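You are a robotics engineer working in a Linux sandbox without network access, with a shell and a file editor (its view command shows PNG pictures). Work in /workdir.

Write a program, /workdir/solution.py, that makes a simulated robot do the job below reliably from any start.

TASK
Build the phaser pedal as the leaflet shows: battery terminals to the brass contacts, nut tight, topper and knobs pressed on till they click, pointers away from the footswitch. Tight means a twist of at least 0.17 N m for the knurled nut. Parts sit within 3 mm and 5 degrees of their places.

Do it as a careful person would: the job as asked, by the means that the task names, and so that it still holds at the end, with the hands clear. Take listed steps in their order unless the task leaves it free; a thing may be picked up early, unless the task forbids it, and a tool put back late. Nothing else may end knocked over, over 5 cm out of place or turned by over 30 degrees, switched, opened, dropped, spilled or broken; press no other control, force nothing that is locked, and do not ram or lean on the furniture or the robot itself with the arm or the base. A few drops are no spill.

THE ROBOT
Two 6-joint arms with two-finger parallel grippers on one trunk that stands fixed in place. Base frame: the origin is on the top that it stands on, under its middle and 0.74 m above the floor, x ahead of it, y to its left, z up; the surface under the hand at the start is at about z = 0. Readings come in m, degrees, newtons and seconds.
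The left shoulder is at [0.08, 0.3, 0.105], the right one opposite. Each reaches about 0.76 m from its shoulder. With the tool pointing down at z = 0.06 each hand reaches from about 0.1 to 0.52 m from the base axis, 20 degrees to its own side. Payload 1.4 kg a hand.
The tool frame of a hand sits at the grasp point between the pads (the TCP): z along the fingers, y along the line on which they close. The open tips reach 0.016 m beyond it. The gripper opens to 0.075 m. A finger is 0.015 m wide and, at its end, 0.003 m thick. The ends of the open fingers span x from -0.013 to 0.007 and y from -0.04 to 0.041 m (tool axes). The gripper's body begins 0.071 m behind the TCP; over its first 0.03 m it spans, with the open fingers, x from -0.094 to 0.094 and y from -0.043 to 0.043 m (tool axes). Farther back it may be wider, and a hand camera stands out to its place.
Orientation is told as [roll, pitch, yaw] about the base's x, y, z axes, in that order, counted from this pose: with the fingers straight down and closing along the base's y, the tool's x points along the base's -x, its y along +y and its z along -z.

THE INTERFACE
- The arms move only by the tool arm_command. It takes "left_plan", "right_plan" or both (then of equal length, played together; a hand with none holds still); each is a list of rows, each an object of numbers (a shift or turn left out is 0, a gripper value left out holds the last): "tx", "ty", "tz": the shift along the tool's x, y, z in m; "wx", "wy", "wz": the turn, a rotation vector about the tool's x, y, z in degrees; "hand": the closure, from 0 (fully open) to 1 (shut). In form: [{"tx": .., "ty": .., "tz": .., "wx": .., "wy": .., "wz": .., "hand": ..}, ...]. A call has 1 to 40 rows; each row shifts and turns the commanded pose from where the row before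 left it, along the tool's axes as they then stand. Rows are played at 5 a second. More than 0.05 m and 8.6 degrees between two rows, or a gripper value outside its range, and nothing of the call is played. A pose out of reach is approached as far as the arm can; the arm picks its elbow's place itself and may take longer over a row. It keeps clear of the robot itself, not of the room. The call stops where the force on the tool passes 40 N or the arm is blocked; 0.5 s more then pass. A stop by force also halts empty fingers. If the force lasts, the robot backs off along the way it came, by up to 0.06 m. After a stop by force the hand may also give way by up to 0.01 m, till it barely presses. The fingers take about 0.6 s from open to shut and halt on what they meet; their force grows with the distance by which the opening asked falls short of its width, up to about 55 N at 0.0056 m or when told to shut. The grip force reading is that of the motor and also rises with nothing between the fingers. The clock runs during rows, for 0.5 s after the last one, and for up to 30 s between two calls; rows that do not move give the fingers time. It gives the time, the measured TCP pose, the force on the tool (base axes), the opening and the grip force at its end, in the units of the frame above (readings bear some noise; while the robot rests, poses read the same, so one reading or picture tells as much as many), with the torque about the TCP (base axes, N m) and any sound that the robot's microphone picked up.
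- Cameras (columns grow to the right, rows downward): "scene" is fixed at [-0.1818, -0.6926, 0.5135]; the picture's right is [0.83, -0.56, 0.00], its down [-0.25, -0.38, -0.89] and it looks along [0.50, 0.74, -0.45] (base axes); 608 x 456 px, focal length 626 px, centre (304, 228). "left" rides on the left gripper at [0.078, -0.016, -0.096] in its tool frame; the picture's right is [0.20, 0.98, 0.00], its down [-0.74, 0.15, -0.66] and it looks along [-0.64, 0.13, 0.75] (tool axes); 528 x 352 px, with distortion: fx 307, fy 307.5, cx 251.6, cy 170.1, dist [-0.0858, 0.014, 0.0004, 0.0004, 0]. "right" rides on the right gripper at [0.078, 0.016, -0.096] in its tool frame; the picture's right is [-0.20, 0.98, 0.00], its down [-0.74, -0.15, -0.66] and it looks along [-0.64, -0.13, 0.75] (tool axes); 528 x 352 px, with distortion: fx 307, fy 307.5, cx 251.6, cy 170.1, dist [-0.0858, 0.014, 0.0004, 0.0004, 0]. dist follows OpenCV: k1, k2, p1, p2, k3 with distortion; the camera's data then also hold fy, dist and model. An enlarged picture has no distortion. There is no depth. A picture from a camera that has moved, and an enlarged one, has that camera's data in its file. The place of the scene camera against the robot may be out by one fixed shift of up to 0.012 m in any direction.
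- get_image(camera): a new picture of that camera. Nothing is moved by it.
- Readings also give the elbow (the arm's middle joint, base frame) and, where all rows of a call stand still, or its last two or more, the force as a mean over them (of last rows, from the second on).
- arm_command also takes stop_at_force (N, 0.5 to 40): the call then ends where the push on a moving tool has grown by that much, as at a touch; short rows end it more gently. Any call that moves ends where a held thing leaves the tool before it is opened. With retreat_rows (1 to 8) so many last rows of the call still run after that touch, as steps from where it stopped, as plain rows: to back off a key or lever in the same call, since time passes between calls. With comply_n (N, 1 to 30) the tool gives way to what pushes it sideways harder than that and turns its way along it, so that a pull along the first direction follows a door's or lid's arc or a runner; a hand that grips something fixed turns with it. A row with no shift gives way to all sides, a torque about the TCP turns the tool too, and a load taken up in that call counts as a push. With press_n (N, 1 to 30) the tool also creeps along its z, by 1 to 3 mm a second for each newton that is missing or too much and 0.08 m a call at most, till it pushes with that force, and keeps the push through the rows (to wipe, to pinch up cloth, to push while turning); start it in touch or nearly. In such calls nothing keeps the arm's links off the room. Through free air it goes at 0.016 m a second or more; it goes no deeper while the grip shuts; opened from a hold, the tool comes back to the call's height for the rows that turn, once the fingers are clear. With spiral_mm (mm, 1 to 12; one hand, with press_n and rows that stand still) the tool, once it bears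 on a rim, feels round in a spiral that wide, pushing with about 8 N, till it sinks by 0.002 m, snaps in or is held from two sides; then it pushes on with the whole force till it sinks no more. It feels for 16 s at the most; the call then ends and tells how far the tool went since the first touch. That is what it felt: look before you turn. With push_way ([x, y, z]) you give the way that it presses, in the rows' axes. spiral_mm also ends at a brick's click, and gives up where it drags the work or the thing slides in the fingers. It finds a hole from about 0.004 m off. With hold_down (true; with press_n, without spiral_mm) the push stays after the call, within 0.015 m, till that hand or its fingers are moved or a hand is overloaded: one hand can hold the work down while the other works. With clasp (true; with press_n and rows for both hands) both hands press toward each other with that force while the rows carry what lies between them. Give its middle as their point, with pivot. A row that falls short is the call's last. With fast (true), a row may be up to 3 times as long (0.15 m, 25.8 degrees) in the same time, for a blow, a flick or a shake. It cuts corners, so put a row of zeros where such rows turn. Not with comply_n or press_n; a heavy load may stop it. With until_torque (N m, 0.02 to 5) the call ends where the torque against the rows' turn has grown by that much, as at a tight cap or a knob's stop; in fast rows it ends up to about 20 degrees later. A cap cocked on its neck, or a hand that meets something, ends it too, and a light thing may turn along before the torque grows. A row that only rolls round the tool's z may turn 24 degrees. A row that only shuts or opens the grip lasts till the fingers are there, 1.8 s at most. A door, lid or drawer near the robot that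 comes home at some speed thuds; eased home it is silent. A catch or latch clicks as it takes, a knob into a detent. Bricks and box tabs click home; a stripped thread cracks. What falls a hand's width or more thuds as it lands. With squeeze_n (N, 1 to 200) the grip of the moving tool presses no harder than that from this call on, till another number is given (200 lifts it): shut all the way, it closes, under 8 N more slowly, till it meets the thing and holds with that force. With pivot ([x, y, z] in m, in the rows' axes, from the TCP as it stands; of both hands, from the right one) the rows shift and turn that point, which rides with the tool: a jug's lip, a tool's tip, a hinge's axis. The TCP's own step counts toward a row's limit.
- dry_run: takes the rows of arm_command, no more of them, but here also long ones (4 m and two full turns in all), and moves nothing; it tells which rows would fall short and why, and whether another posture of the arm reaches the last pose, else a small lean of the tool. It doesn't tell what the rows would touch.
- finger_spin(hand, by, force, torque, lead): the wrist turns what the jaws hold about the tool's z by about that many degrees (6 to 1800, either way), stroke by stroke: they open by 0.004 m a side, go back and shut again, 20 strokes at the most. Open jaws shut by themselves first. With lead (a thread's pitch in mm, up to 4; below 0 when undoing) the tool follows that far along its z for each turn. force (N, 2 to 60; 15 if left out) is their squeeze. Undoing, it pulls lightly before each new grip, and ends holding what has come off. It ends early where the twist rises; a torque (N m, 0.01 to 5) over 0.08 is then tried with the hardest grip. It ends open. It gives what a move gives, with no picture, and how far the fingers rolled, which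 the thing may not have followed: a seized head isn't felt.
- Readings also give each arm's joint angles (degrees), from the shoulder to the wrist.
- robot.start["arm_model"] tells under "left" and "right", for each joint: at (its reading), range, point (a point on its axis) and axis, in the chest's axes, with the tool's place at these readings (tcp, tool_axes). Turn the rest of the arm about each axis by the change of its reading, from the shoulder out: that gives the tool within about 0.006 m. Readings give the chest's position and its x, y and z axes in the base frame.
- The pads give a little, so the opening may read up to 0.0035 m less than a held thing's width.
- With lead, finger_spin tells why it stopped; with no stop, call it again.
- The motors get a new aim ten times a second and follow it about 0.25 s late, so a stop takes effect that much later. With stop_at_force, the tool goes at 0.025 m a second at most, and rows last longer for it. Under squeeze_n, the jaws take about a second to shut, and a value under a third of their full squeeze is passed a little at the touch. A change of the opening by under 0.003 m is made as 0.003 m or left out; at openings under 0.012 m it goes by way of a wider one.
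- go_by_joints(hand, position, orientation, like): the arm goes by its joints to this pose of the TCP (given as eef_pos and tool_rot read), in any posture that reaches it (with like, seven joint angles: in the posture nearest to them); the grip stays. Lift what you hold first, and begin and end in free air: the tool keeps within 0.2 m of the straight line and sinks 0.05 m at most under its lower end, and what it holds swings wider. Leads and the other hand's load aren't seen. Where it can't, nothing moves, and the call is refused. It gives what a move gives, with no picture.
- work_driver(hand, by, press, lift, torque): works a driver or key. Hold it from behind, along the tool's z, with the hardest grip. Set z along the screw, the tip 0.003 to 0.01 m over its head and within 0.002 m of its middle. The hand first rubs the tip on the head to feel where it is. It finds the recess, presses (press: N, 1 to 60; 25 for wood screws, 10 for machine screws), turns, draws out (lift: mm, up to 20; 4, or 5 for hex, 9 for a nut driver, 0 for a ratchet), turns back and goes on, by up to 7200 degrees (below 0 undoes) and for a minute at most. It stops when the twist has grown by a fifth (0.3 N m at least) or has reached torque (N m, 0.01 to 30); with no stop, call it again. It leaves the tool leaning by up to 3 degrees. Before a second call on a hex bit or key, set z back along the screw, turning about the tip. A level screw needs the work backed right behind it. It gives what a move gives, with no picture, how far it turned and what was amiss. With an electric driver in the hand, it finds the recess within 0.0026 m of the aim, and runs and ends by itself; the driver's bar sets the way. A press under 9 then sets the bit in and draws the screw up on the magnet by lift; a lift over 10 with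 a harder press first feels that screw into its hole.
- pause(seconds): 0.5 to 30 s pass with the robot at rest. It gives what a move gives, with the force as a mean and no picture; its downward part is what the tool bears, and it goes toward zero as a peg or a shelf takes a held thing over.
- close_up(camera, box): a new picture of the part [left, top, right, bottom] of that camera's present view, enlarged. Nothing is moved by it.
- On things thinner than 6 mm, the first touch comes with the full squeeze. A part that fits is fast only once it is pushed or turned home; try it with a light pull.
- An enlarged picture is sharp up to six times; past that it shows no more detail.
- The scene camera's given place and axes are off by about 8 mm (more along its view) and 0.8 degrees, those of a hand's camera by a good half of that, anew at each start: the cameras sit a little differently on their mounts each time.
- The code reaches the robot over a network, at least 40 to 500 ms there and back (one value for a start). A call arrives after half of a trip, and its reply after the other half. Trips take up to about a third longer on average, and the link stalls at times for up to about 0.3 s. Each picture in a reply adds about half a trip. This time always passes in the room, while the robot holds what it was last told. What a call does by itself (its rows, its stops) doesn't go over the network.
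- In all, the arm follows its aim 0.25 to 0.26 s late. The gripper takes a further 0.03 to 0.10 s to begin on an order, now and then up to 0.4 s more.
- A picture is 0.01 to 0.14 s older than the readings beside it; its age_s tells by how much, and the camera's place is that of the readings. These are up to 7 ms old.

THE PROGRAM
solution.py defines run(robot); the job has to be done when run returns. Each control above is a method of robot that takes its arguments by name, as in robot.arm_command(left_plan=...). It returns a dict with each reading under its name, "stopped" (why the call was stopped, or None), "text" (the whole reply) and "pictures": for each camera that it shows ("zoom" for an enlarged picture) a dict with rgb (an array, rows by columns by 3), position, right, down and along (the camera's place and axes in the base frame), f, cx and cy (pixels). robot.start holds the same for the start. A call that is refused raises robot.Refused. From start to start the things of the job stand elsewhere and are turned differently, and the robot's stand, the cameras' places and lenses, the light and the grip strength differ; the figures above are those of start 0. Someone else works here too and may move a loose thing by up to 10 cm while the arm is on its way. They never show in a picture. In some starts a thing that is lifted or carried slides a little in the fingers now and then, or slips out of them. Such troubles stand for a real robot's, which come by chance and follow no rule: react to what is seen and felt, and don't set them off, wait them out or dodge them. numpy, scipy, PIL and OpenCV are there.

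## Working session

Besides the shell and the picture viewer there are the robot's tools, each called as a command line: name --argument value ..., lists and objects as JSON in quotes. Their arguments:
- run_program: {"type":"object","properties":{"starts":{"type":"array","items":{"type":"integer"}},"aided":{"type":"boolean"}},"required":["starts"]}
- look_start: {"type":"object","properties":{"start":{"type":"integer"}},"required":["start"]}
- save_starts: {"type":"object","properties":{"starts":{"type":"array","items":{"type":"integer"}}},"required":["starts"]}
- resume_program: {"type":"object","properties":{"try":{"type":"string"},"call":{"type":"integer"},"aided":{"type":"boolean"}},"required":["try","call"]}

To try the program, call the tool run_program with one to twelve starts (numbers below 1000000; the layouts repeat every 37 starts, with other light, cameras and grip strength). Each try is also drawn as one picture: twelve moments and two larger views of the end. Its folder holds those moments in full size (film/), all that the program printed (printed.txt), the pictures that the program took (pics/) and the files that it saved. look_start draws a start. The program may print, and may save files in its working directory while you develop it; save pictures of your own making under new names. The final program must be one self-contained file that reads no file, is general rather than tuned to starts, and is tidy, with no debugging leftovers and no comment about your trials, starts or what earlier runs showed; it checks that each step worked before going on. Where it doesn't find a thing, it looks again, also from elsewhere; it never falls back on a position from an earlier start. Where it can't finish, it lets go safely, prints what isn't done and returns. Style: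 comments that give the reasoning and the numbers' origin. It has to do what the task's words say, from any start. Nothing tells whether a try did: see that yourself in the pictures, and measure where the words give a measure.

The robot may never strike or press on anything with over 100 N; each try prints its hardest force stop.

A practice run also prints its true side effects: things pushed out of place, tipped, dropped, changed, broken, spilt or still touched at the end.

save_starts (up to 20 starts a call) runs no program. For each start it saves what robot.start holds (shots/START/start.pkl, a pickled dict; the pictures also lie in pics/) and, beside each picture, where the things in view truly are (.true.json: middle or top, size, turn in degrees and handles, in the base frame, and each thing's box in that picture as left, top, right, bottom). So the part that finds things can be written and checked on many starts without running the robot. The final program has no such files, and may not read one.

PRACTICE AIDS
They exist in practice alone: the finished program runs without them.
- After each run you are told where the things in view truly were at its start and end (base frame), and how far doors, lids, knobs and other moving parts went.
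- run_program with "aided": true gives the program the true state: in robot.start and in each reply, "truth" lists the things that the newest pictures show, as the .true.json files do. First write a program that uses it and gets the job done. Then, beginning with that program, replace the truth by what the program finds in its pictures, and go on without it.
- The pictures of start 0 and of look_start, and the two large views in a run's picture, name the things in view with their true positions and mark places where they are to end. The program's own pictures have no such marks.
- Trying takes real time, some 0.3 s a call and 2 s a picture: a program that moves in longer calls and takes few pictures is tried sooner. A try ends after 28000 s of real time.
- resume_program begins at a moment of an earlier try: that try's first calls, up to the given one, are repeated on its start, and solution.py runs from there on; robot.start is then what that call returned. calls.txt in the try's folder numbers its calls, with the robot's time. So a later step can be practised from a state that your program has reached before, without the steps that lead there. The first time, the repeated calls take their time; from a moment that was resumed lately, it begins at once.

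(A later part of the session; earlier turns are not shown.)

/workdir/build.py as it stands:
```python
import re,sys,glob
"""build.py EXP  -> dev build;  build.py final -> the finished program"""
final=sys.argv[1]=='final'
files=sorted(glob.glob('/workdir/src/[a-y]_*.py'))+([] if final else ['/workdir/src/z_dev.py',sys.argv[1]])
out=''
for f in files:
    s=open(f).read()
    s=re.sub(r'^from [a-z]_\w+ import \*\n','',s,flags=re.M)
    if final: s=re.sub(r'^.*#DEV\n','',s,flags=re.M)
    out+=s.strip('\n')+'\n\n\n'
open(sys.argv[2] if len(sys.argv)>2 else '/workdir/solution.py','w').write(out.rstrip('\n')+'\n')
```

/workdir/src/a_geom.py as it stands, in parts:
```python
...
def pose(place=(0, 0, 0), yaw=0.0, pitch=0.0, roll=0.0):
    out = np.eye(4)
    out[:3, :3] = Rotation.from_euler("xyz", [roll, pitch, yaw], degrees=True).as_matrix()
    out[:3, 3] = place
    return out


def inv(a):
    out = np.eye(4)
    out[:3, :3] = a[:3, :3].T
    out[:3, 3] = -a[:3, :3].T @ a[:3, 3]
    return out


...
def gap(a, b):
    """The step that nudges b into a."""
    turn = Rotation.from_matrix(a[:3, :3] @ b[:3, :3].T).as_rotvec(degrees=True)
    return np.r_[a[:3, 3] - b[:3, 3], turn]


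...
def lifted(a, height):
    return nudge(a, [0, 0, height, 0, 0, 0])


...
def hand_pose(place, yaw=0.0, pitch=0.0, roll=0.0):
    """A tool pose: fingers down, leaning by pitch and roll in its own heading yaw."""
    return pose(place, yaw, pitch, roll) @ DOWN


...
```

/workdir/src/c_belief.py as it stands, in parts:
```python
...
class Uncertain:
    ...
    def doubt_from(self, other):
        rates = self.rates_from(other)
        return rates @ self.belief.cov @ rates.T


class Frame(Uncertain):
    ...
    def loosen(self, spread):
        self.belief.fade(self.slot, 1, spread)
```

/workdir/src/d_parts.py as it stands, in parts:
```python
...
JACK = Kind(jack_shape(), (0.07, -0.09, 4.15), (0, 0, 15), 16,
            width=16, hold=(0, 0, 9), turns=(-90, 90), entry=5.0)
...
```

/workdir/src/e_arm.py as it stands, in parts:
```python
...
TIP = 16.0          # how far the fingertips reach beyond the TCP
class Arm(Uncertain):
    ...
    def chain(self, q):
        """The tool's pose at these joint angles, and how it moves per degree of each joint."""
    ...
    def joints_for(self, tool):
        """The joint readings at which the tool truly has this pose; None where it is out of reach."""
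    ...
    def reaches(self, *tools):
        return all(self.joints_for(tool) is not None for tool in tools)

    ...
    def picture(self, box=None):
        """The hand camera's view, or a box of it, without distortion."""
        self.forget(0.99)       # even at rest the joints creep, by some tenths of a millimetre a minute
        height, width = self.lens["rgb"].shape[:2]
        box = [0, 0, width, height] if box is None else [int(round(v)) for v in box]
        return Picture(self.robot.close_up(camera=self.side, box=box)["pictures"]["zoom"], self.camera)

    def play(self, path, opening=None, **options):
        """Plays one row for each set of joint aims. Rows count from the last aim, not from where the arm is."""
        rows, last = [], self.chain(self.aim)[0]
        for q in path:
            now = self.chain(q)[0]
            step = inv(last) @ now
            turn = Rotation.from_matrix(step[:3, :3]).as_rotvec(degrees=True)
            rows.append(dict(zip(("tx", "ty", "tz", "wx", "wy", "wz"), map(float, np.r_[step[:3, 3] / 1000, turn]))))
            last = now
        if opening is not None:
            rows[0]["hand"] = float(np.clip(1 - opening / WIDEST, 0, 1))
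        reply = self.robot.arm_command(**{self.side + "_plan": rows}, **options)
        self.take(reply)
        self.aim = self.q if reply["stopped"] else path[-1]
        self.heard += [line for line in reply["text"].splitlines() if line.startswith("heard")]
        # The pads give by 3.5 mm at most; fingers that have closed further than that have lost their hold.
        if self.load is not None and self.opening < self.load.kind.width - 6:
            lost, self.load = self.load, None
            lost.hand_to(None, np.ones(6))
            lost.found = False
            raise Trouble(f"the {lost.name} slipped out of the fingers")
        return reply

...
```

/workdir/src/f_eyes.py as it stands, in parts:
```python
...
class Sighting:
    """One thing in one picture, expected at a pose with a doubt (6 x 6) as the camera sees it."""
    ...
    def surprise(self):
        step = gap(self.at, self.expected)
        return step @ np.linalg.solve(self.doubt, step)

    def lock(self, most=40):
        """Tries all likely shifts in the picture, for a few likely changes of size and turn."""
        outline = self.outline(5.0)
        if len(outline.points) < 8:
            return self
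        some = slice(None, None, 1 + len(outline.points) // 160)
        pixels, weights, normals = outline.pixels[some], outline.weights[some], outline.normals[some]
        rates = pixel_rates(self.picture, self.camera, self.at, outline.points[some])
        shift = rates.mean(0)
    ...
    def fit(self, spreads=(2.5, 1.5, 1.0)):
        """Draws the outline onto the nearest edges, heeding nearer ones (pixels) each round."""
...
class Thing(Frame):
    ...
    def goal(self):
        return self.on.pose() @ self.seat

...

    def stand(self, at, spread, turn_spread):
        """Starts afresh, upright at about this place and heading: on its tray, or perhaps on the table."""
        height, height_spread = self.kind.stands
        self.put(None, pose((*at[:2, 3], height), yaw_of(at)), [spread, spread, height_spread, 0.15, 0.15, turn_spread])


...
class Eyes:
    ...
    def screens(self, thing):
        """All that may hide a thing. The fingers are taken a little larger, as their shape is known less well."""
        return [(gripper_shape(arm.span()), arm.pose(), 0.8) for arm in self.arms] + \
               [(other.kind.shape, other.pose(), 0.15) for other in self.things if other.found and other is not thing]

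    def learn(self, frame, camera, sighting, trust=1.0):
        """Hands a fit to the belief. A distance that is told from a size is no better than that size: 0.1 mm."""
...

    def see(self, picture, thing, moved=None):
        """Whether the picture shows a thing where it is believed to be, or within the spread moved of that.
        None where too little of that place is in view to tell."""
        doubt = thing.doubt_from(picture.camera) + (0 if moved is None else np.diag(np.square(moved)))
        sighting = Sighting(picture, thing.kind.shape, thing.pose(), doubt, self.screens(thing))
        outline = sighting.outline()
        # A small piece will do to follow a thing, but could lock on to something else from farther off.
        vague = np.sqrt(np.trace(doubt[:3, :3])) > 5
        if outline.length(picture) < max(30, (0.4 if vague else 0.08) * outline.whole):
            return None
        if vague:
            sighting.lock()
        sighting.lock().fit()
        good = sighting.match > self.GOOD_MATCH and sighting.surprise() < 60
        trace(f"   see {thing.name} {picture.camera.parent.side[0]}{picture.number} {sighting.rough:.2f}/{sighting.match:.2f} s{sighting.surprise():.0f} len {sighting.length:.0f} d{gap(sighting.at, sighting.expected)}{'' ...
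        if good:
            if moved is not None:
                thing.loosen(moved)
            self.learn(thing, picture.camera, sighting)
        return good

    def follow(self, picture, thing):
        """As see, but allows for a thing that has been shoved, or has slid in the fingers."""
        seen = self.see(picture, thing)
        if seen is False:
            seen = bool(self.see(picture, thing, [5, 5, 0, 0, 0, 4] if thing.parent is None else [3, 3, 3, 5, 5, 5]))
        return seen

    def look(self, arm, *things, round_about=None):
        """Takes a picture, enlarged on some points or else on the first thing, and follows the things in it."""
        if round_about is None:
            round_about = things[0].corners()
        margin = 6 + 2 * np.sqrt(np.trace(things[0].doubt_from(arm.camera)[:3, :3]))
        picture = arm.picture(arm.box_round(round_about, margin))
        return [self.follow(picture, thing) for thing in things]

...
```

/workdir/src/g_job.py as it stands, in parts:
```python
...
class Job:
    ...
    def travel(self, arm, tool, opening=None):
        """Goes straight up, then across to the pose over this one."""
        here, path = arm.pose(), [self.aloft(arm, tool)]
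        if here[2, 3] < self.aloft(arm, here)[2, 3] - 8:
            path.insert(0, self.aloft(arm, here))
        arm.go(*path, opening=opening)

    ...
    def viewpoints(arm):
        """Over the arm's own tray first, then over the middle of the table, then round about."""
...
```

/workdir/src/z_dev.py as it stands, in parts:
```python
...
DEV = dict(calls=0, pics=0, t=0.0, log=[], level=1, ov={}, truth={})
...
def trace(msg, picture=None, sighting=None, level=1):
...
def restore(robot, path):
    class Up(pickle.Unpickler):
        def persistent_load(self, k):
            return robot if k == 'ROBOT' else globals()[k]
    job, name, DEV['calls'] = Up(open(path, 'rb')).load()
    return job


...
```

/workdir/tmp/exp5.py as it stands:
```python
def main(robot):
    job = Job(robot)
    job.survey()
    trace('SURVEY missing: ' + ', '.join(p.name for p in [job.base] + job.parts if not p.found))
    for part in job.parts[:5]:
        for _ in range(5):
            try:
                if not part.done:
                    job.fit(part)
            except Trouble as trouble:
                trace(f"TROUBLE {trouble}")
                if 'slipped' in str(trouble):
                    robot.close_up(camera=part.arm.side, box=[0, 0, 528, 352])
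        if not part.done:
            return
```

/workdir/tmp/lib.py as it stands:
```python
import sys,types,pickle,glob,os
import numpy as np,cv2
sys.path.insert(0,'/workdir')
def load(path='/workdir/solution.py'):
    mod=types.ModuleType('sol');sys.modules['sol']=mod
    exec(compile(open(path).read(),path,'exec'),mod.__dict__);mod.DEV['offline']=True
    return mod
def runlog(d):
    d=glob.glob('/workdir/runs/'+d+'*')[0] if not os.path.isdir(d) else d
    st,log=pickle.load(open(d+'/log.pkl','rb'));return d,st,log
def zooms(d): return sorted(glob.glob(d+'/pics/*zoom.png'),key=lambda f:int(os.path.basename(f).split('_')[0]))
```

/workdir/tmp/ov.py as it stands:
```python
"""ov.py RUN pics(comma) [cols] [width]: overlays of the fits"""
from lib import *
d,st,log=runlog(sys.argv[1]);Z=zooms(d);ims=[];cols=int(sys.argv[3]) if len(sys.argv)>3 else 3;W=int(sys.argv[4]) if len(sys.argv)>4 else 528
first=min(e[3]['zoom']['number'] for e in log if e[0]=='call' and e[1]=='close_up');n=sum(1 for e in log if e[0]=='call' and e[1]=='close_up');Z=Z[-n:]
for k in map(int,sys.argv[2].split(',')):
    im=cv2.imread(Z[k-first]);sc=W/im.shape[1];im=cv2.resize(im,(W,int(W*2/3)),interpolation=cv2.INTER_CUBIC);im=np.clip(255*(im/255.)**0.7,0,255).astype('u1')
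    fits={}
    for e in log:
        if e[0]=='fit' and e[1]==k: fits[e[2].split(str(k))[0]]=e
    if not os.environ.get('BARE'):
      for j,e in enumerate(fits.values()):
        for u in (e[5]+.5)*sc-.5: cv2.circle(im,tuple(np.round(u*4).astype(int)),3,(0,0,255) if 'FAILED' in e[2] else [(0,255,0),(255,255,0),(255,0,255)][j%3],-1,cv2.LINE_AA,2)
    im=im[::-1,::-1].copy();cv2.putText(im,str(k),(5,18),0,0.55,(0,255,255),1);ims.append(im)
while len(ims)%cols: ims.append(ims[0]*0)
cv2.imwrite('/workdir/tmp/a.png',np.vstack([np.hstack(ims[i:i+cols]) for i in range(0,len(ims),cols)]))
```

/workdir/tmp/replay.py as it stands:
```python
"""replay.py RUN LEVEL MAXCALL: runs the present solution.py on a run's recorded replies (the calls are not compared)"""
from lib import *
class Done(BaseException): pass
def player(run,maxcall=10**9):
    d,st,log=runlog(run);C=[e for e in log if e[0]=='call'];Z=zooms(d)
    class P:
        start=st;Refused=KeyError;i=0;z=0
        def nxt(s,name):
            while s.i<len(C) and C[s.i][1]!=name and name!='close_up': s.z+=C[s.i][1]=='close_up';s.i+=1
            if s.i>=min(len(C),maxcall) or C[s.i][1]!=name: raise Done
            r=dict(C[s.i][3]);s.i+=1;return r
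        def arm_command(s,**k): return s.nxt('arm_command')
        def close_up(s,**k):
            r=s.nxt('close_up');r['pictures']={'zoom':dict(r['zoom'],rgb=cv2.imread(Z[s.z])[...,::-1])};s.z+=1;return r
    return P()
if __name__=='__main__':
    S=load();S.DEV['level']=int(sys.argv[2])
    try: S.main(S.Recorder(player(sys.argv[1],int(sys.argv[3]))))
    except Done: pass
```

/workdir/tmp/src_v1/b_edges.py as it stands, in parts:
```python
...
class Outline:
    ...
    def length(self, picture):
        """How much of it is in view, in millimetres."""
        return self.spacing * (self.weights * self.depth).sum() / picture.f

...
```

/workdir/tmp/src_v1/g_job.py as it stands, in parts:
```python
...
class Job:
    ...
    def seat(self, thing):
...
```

View /workdir/tmp/a.png

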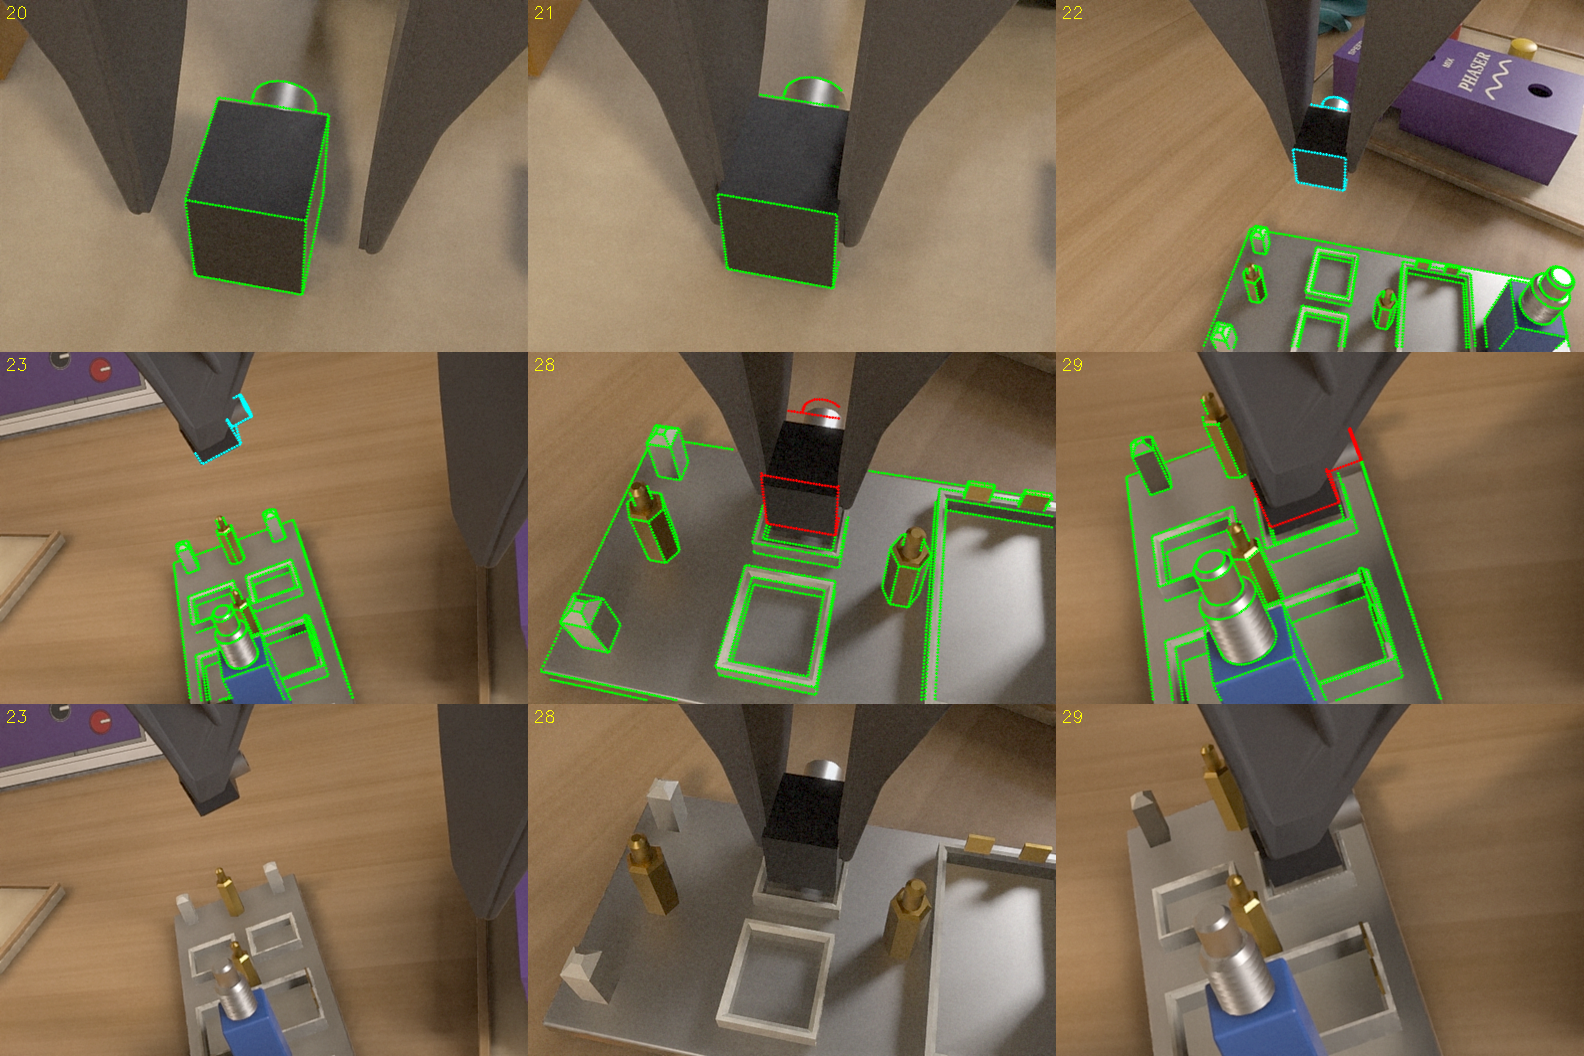

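```bash
cd /workdir; cp -r src tmp/src_v2; python3 - <<'EOF'
p='/workdir/src/f_eyes.py';s=open(p).read()
a=s.index("    def see(self, picture, thing, moved=None):");b=s.index("    def look(self, arm, *things")
s=s[:a]+'''    def sight(self, picture, thing, moved=(0,) * 6):
        """Fits a thing where it is believed to be, give or take what it may have moved on its parent.
        None where too little of that place is in view."""
        rates = thing.rates()[:, thing.slot] * moved
        doubt = thing.doubt_from(picture.camera) + rates @ rates.T
        sighting = Sighting(picture, thing.kind.shape, thing.pose(), doubt, self.screens(thing))
        outline = sighting.outline()
        # A small piece will do to follow a thing, but could lock on to something else from farther off.
        vague = np.sqrt(np.trace(doubt[:3, :3])) > 5
        if outline.length(picture) < max(30, (0.4 if vague else 0.08) * outline.whole):
            return None
        if vague:
            sighting.lock()
        return sighting.lock().fit()

    def see(self, picture, thing):
        """Whether the picture shows a thing about where it is believed to be; None where it cannot tell."""
        sighting = self.sight(picture, thing)
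        if sighting is None:
            return None
        # Some edges still match when a thing has been shoved or has slid, so a middling fit has to stand a contest.
        if sighting.merit() < 0.72:
            rival = self.sight(picture, thing, thing.play())
            if rival: trace(f"     rival {thing.name} {sighting.match:.2f} s{sighting.surprise():.0f} -> {rival.match:.2f} s{rival.surprise():.0f} len {rival.length:.0f} d{gap(rival.at, rival.expected)}{' SWITCH' if rival.merit() > max(sighting.merit() + 0.09, self.GOOD_MATCH + 0.04) else ''}")  #DEV
            if rival and rival.merit() > max(sighting.merit() + 0.09, self.GOOD_MATCH + 0.04):
                thing.loosen(thing.play())
                sighting = rival
        good = bool(sighting.match > self.GOOD_MATCH and sighting.surprise() < 60)
        trace(f"   see {thing.name} {picture.camera.parent.side[0]}{picture.number} {sighting.rough:.2f}/{sighting.match:.2f} s{sighting.surprise():.0f} len {sighting.length:.0f} d{gap(sighting.at, sighting.expected)}{'' if good else ' FAILED'}", picture, sighting)  #DEV
        if good:
            self.learn(thing, picture.camera, sighting)
        return good

'''+s[b:]
s=s.replace("return [self.follow(picture, thing) for thing in things]","return [self.see(picture, thing) for thing in things]")
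s=s.replace('''    def lock(self, most=40):''','''    def merit(self):
        return self.match - self.surprise() / 400

    def lock(self, most=40):''')
s=s.replace('''    def stand(self, at, spread, turn_spread):''','''    def play(self):
        """How far it may have moved unseen: shoved over the table, slid along the fingers, or settled in its seat."""
        if self.parent is None:
            return np.array([5, 5, 0, 0, 0, 4])
        return np.array([1.2, 0.4, 4, 1.5, 4, 1.5] if isinstance(self.parent, Arm) else [1.5, 1.5, 2.5, 4, 4, 4])

    def stand(self, at, spread, turn_spread):''')
open(p,'w').write(s)
EOF
python3 build.py tmp/exp5.py; cd tmp; for r in 030_start39:43 030_start48:105 030_start40:129 030_start46:117 030_start49:180 030_start50:204; do echo == $r; python3 replay.py ${r%:*} 1 ${r#*:} 2>&1 | grep -E "SWITCH|TROUBLE|FAILED|Error" | cut -c1-150; done
```

```text
== 030_start39:43
 36  59.6      rival right jack 0.41 s1 -> 0.83 s1 len 82 d[ 0.18 -0.48 -2.92 -1.56 -0.74 -0.06] SWITCH
== 030_start48:105
 21  39.0      rival shell 0.84 s61 -> 0.84 s15 len 570 d[ 1.83 -1.29  0.94 -0.06 -0.6   0.18] SWITCH
 66 111.5      rival left jack 0.48 s7 -> 0.82 s2 len 128 d[-0.3  -0.95 -1.96 -3.79  1.03 -0.32] SWITCH
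== 030_start40:129
 90 125.7      rival left jack 0.79 s41 -> 0.83 s2 len 108 d[-0.6   1.06 -0.7   3.81  1.89 -0.81] SWITCH
101 143.2      rival battery 0.74 s10 -> 0.81 s1 len 208 d[-0.03 -0.   -0.16  0.16  4.1  -0.14] SWITCH
== 030_start46:117
 43  72.8      rival base 0.48 s11 -> 0.77 s10 len 1006 d[2.03 0.23 1.21 0.02 0.1  0.25] SWITCH
 77 124.8      rival left jack 0.53 s2 -> 0.81 s2 len 115 d[-0.08 -1.17 -2.77 -2.14  0.15 -0.43] SWITCH
== 030_start49:180
 92 121.5      rival battery 0.62 s33 -> 0.82 s3 len 185 d[-0.02 -0.35 -0.99  2.12  3.72 -0.03] SWITCH
== 030_start50:204
 72  96.3      rival left jack 0.30 s1 -> 0.79 s7 len 111 d[-0.17 -1.82 -4.7  -7.04  0.69  0.3 ] SWITCH
 86 111.3 TROUBLE the left hand was held up on its way
 87 113.2 TROUBLE the left hand was held up on its way
 88 115.9 TROUBLE the left hand was held up on its way
 89 117.3 TROUBLE the left hand was held up on its way
 90 119.2 TROUBLE the left hand was held up on its way
```

```bash
cd /workdir; cat > tmp/e1.py <<'EOF'
def main(robot):
    job = restore(robot, '/workdir/runs/030_start37/ck52.pkl')
    arm = job.arms[0]; thing = job.parts[1]
    def rows(path):
        out, last = [], arm.chain(arm.aim)[0]
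        for q in path:
            now = arm.chain(q)[0]; step = inv(last) @ now
            turn = Rotation.from_matrix(step[:3, :3]).as_rotvec(degrees=True)
            out.append(dict(zip(("tx", "ty", "tz", "wx", "wy", "wz"), map(float, np.r_[step[:3, 3] / 1000, turn])))); last = now
        return out
    for lean in (0, -5, -10, -15, 10):
        grip = hand_pose(JACK.hold, 90, -lean) @ pose((0, 0, -TIP))
        tool = thing.pose() @ grip
        q = arm.joints_for(tool)
        print(lean, q, arm.reaches(thing.goal() @ grip, lifted(thing.goal() @ grip, 27)))
        if q is None: continue
        r = robot.robot.dry_run(left_plan=rows([q]))
        print({k: v for k, v in r.items() if k != 'pictures'})
        r = robot.robot.dry_run(left_plan=rows([arm.joints_for(lifted(tool, 60)), q]))
        print(r['text'])
    print(arm.range, arm.points, arm.zero)
EOF
python3 build.py tmp/e1.py; ls runs/030_start37
```

```text
calls.txt
ck47.pkl
ck52.pkl
film
film.png
log.pkl
pics
printed.txt
solution.py
trace.txt
```

resume_program --try "030_start37" --call 52

```text
start 37: the program ran to its end; ended at 68 s after 8 calls; force stops 0; side effects: none; picture: runs/031_start37/film.png
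truly, at the start (base frame, m): pedal base middle [0.244, -0.054, 0.034], turned -108.0 degrees; pedal jack middle [0.176, 0.23, 0.016], turned -86.0 degrees; pedal jack middle [0.231, 0.234, 0.016], turned -86.0 degrees; block battery middle [0.296, 0.197, 0.015], turned -86.0 degrees; phaser circuit board middle [0.2, 0.161, 0.032], turned -86.0 degrees; pedal shell middle [0.24, -0.195, 0.027], turned -90.0 degrees; knurled nut middle [0.18, -0.253, 0.011], turned 0.0 degrees; footswitch topper middle [0.21, -0.297, 0.013], turned 0.0 degrees; pointer knob middle [0.24, -0.253, 0.015], turned -90.0 degrees; pointer knob middle [0.27, -0.297, 0.015], turned -90.0 degrees; pointer knob middle [0.3, -0.253, 0.015], turned -90.0 degrees; teal band t-shirt middle [0.463, -0.321, 0.032], its own corners (two of the hem, then the upper outer ends) [[0.384, -0.325, 0.001], [0.456, -0.317, 0.001], [0.512, -0.419, 0.001], [0.408, -0.244, 0.001]], the middle of its top edge [0.547, -0.343, 0.005], 21% lying open; pedal leaflet middle [0.531, 0.249, 0.133], turned -94.0 degrees; pedal hardware board middle [0.24, -0.235, 0.005], turned -90.0 degrees; pedal electronics board middle [0.238, 0.193, 0.008], turned -86.0 degrees; toaster browning dial middle [0.372, 0.7, 0.178], turned to 100.0 degrees (shut 0.0, open 250.0)
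truly, at the end (base frame, m): pedal base middle [0.244, -0.054, 0.034], turned -108.0 degrees; pedal jack middle [0.176, 0.23, 0.016], turned -86.0 degrees; pedal jack middle [0.265, -0.08, 0.017], turned -109.0 degrees; block battery middle [0.296, 0.197, 0.015], turned -86.0 degrees; phaser circuit board middle [0.2, 0.161, 0.032], turned -86.0 degrees; pedal shell middle [0.24, -0.195, 0.027], turned -90.0 degrees; knurled nut middle [0.18, -0.253, 0.011], turned 0.0 degrees; footswitch topper middle [0.21, -0.297, 0.013], turned 0.0 degrees; pointer knob middle [0.24, -0.253, 0.015], turned -90.0 degrees; pointer knob middle [0.27, -0.297, 0.015], turned -90.0 degrees; pointer knob middle [0.3, -0.253, 0.015], turned -90.0 degrees; pedal hardware board middle [0.24, -0.235, 0.005], turned -90.0 degrees; pedal electronics board middle [0.238, 0.193, 0.008], turned -86.0 degrees; teal band t-shirt middle [0.463, -0.321, 0.032], its own corners (two of the hem, then the upper outer ends) [[0.384, -0.325, 0.001], [0.456, -0.317, 0.001], [0.512, -0.419, 0.001], [0.408, -0.244, 0.001]], the middle of its top edge [0.547, -0.343, 0.005], 21% lying open; pedal leaflet middle [0.531, 0.249, 0.133], turned -94.0 degrees
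truly, parts that move: toaster browning dial turns from 0 (shut) to 250 (open) degrees: 100 at the start, 100 to 100 on the way, 100 at the end
eft hand would fall short': 'row 1 (row 1: joint 6 at its end (1 is at the shoulder); short by 0.181 m and 83.0 degrees; no clear posture reaches the last pose from here; it does with the tool turned by [-11.0, 10.0, -2.0] degrees about the base axes)'}
left hand would fall short: row 1, 2 (row 1: joint 6 at its end (1 is at the shoulder); short by 0.176 m and 83.0 degrees; no clear posture reaches the last pose from here; it does with the tool turned by [-11.0, 10.0, -2.0] degrees about the base axes)
-10 [ -2.57 -41.59 153.71  63.57  80.87  92.28] True
{'stopped': None, 'text': 'left hand would fall short: row 1 (row 1: joint 6 at its end (1 is at the shoulder); short by 0.182 m and 83.0 degrees; no clear posture reaches the last pose from here; it does with the tool turned by [-11.0, 10.0, -2.0] degrees about the base axes)', 'left hand would fall short': 'row 1 (row 1: joint 6 at its end (1 is at the shoulder); short by 0.182 m and 83.0 degrees; no clear posture reaches the last pose from here; it does with the tool turned by [-11.0, 10.0, -2.0] degrees about the base axes)'}
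left hand would fall short: row 1, 2 (row 1: joint 6 at its end (1 is at the shoulder); short by 0.177 m and 83.0 degrees; no clear posture reaches the last pose from here; it does with the tool turned by [-11.0, 10.0, -2.0] degrees about the base axes)
-15 [-11.28 -39.98 154.85  62.95  76.04  83.31] False
{'stopped': None, 'text': 'left hand would fall short: row 1 (row 1: joint 6 at its end (1 is at the shoulder); short by 0.183 m and 82.0 degrees; no clear posture reaches the last pose from here; it does with the tool turned by [-11.0, 9.0, -3.0] degrees about the base axes)', 'left hand would fall short': 'row 1 (row 1: joint 6 at its end (1 is at the shoulder); short by 0.183 m and 82.0 degrees; no clear posture reaches the last pose from here; it does with the tool turned by [-11.0, 9.0, -3.0] degrees about the base axes)'}
left hand would fall short: row 1, 2 (row 1: joint 6 at its end (1 is at the shoulder); short by 0.178 m and 82.0 degrees; no clear posture reaches the last pose from here; it does with the tool turned by [-11.0, 9.0, -3.0] degrees about the base axes)
10 None True
[[-148.  173.]
 [ -88.  118.]
 [   2.  175.]
 [ -88.   88.]
 [   2.  178.]
 [-118.  118.]] [[ 60.  300.   64.1]
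 [ 80.  299.8 105. ]
 [194.2 299.  343. ]
 [446.4 297.3 348.2]
 [485.1 297.  273.8]
 [445.2 297.1 238.9]] [ 0.4  25.64 76.96 78.02 89.64  0.38]
real 4.529202938079834 cpu 0.572390373
```

```bash
cd /workdir; python3 - <<'EOF'
p='/workdir/src/e_arm.py';s=open(p).read()
a=s.index("    def play(self, path");b=s.index("        if opening is not None:\n            rows[0]")
s=s[:a]+'''    def rows(self, path):
        """One row for each set of joint aims. Rows count from the last aim, not from where the arm is."""
        rows, last = [], self.chain(self.aim)[0]
        for q in path:
            now = self.chain(q)[0]
            step = inv(last) @ now
            turn = Rotation.from_matrix(step[:3, :3]).as_rotvec(degrees=True)
            rows.append(dict(zip(("tx", "ty", "tz", "wx", "wy", "wz"), map(float, np.r_[step[:3, 3] / 1000, turn]))))
            last = now
        return rows

    def clears(self, *tools):
        """Whether the arm can pass through these poses without meeting the robot's body; only the robot knows that."""
        aims = [self.aim] + [self.joints_for(tool) for tool in tools]
        if any(q is None for q in aims):
            return False
        path = [q for a, b in zip(aims, aims[1:]) for q in np.linspace(a, b, 2 + int(np.abs(b - a).max() / 25))[1:]]
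        text = self.robot.dry_run(**{self.side + "_plan": self.rows(path)})["text"]
        trace(f"   dry {text[:260]}")   #DEV
        return "fall short" not in text

    def play(self, path, opening=None, **options):
        rows = self.rows(path)
'''+s[b:]
open(p,'w').write(s)
p='/workdir/src/z_dev.py';s=open(p).read()
s=s.replace("            else:\n                extra =","            elif name != 'dry_run':\n                extra =")
open(p,'w').write(s)
EOF
cat > tmp/e1.py <<'EOF'
def main(robot):
    job = restore(robot, '/workdir/runs/030_start37/ck52.pkl')
    arm = job.arms[0]; thing = job.parts[1]
    job.travel(arm, job.viewpoints(arm)[0])
    for turn, lean, roll in [(90, l, 0) for l in (0, -5, -10, -15, -25, 5)] + [(180, 0, 0), (180, -10, 0), (150, 0, 0), (120, 0, 0), (90, 0, 5), (90, 0, -5)]:
        grip = hand_pose(JACK.hold, turn, -lean, roll) @ pose((0, 0, -TIP))
        tool = thing.pose() @ grip
        q = arm.joints_for(tool)
        print(turn, lean, roll, q, arm.clears(lifted(tool, 70), lifted(tool, 20), tool, lifted(tool, -4)))
EOF
python3 build.py tmp/e1.py
```

```text
(no output)
```

resume_program --try "030_start37" --call 52

```text
start 37: the program ran to its end; ended at 72 s after 9 calls; force stops 0; side effects: none; picture: runs/032_start37/film.png
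truly, at the start (base frame, m): pedal base middle [0.244, -0.054, 0.034], turned -108.0 degrees; pedal jack middle [0.176, 0.23, 0.016], turned -86.0 degrees; pedal jack middle [0.231, 0.234, 0.016], turned -86.0 degrees; block battery middle [0.296, 0.197, 0.015], turned -86.0 degrees; phaser circuit board middle [0.2, 0.161, 0.032], turned -86.0 degrees; pedal shell middle [0.24, -0.195, 0.027], turned -90.0 degrees; knurled nut middle [0.18, -0.253, 0.011], turned 0.0 degrees; footswitch topper middle [0.21, -0.297, 0.013], turned 0.0 degrees; pointer knob middle [0.24, -0.253, 0.015], turned -90.0 degrees; pointer knob middle [0.27, -0.297, 0.015], turned -90.0 degrees; pointer knob middle [0.3, -0.253, 0.015], turned -90.0 degrees; teal band t-shirt middle [0.463, -0.321, 0.032], its own corners (two of the hem, then the upper outer ends) [[0.384, -0.325, 0.001], [0.456, -0.317, 0.001], [0.512, -0.419, 0.001], [0.408, -0.244, 0.001]], the middle of its top edge [0.547, -0.343, 0.005], 21% lying open; pedal leaflet middle [0.531, 0.249, 0.133], turned -94.0 degrees; pedal hardware board middle [0.24, -0.235, 0.005], turned -90.0 degrees; pedal electronics board middle [0.238, 0.193, 0.008], turned -86.0 degrees; toaster browning dial middle [0.372, 0.7, 0.178], turned to 100.0 degrees (shut 0.0, open 250.0)
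truly, at the end (base frame, m): pedal base middle [0.244, -0.054, 0.034], turned -108.0 degrees; pedal jack middle [0.176, 0.23, 0.016], turned -86.0 degrees; pedal jack middle [0.265, -0.08, 0.017], turned -109.0 degrees; block battery middle [0.296, 0.197, 0.015], turned -86.0 degrees; phaser circuit board middle [0.2, 0.161, 0.032], turned -86.0 degrees; pedal shell middle [0.24, -0.195, 0.027], turned -90.0 degrees; knurled nut middle [0.18, -0.253, 0.011], turned 0.0 degrees; footswitch topper middle [0.21, -0.297, 0.013], turned 0.0 degrees; pointer knob middle [0.24, -0.253, 0.015], turned -90.0 degrees; pointer knob middle [0.27, -0.297, 0.015], turned -90.0 degrees; pointer knob middle [0.3, -0.253, 0.015], turned -90.0 degrees; pedal electronics board middle [0.238, 0.193, 0.008], turned -86.0 degrees; pedal hardware board middle [0.24, -0.235, 0.005], turned -90.0 degrees; pedal leaflet middle [0.531, 0.249, 0.133], turned -94.0 degrees; teal band t-shirt middle [0.463, -0.321, 0.032], its own corners (two of the hem, then the upper outer ends) [[0.384, -0.325, 0.001], [0.456, -0.317, 0.001], [0.512, -0.419, 0.001], [0.408, -0.244, 0.001]], the middle of its top edge [0.547, -0.343, 0.005], 21% lying open
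truly, parts that move: toaster browning dial turns from 0 (shut) to 250 (open) degrees: 100 at the start, 100 to 100 on the way, 100 at the end
90 0 0 [ 13.9  -40.68 151.41  64.95  90.55 108.51] False
90 -5 0 [  5.02 -41.97 152.85  64.03  85.62  99.66] False
90 -10 0 [ -4.03 -41.71 154.11  63.31  80.57  90.57] False
90 -15 0 [-12.74 -39.83 155.19  62.68  75.77  81.57] False
90 -25 0 [-27.61 -31.63 156.71  61.22  67.85  64.87] False
90 5 0 None False
180 0 0 None False
180 -10 0 [  70.52  -49.33  156.13   66.19  100.06 -105.09] False
150 0 0 None False
120 0 0 None False
90 0 5 [ 11.52 -33.97 149.17  65.31  89.24 106.09] True
90 0 -5 [ 17.11 -47.52 153.54  65.    92.32 111.65] False
real 12.818360328674316 cpu 0.544416822
```

```bash
cd /workdir; cut -c1-290 runs/032_start37/trace.txt
```

```text
 54  71.6    dry left hand would fall short: row 6, 7 (row 6: the arm would meet the robot's body; short by 0.021 m and 0.0 degrees; no clear posture reaches the last pose from here; it does with the tool turned by [-11.0, 10.0, -1.0] degrees about the base axes)
 55  71.6    dry left hand would fall short: row 4, 5, 6 (row 4: the arm would meet the robot's body; short by 0.009 m and 0.0 degrees; no clear posture reaches the last pose from here; it does with the tool turned by [-11.0, 10.0, -2.0] degrees about the base axes)
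 56  71.6    dry left hand would fall short: row 4, 5, 6 (row 4: the arm would meet the robot's body; short by 0.017 m and 0.0 degrees; no clear posture reaches the last pose from here; it does with the tool turned by [-11.0, 10.0, -3.0] degrees about the base axes)
 57  71.6    dry left hand would fall short: row 4, 5, 6 (row 4: the arm would meet the robot's body; short by 0.023 m and 0.0 degrees; no clear posture reaches the last pose from here; it does with the tool turned by [-15.0, -1.0, -1.0] degrees about the base axes)
 58  71.6    dry left hand would fall short: row 4, 5, 6 (row 4: the arm would meet the robot's body; short by 0.035 m and 0.0 degrees; no clear posture reaches the last pose from here; it does with the tool turned by [-15.0, -1.0, -1.0] degrees about the base axes)
 59  71.6    dry left hand would fall short: row 7, 8, 9 (row 7: the arm would meet the robot's body; short by 0.048 m and 2.0 degrees; no clear posture reaches the last pose from here; it does with the tool turned by [29.0, 3.0, 6.0] degrees about the base axes)
 60  71.6    dry every row is in reach
 61  71.6    dry left hand would fall short: row 5, 6, 7 (row 5: the arm would meet the robot's body; short by 0.021 m and 0.0 degrees; no clear posture reaches the last pose from here; it does with the tool turned by [-11.0, 10.0, -2.0] degrees about the base axes)
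```

```bash
cd /workdir; python3 - <<'EOF'
import pickle,numpy as np
st=pickle.load(open('/workdir/shots/0/start.pkl','rb'))
for s in('left','right'): print(np.array(st['arm_model'][s]['axis']).round(2).tolist())
EOF
cd tmp; BARE=1 python3 ov.py 030_start50 1,2,3,4,5,6 3 528; python3 - <<'EOF'
from lib import *
d,st,log=runlog('030_start50');Z=zooms(d)
import re
t=open(d+'/trace.txt').read()
print([l[:90] for l in t.split('\n') if 'shell l' in l or 'found circuit' in l][:5])
EOF
```

```text
[[0.0, 0.0, -1.0], [0.01, 1.0, 0.0], [0.0, 0.0, 0.0], [0.01, 1.0, 0.0], [0.01, 1.0, 0.0], [1.0, -0.01, -0.01], [0.01, 0.01, 1.0]]
[[0.0, 0.0, 1.0], [-0.01, 1.0, 0.0], [0.0, 0.0, 0.0], [-0.01, 1.0, 0.0], [-0.01, 1.0, 0.0], [-1.0, -0.01, 0.03], [-0.03, 0.01, -1.0]]
['  3   3.0    found circuit board l2 0.49/0.81 at [211.45 195.9   12.16] 10.9', '186 205.9    see shell l110 0.48/0.79 s17 len 551 d[ 3.87 -1.61 -1.34 -0.58 -0.19  0.25]', '189 208.2    see shell l112 0.53/0.83 s7 len 561 d[ 0.61 -1.34 -0.63 -0.29 -0.12  0.06]', '192 210.1    see shell l114 0.56/0.82 s2 len 565 d[-0.17  0.23 -0.22 -0.    0.14  0.08]', '199 219.0    see shell l116 0.55/0.82 s4 len 350 d[ 0.2  -0.39  0.   -0.44 -0.06  0.14]']
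```

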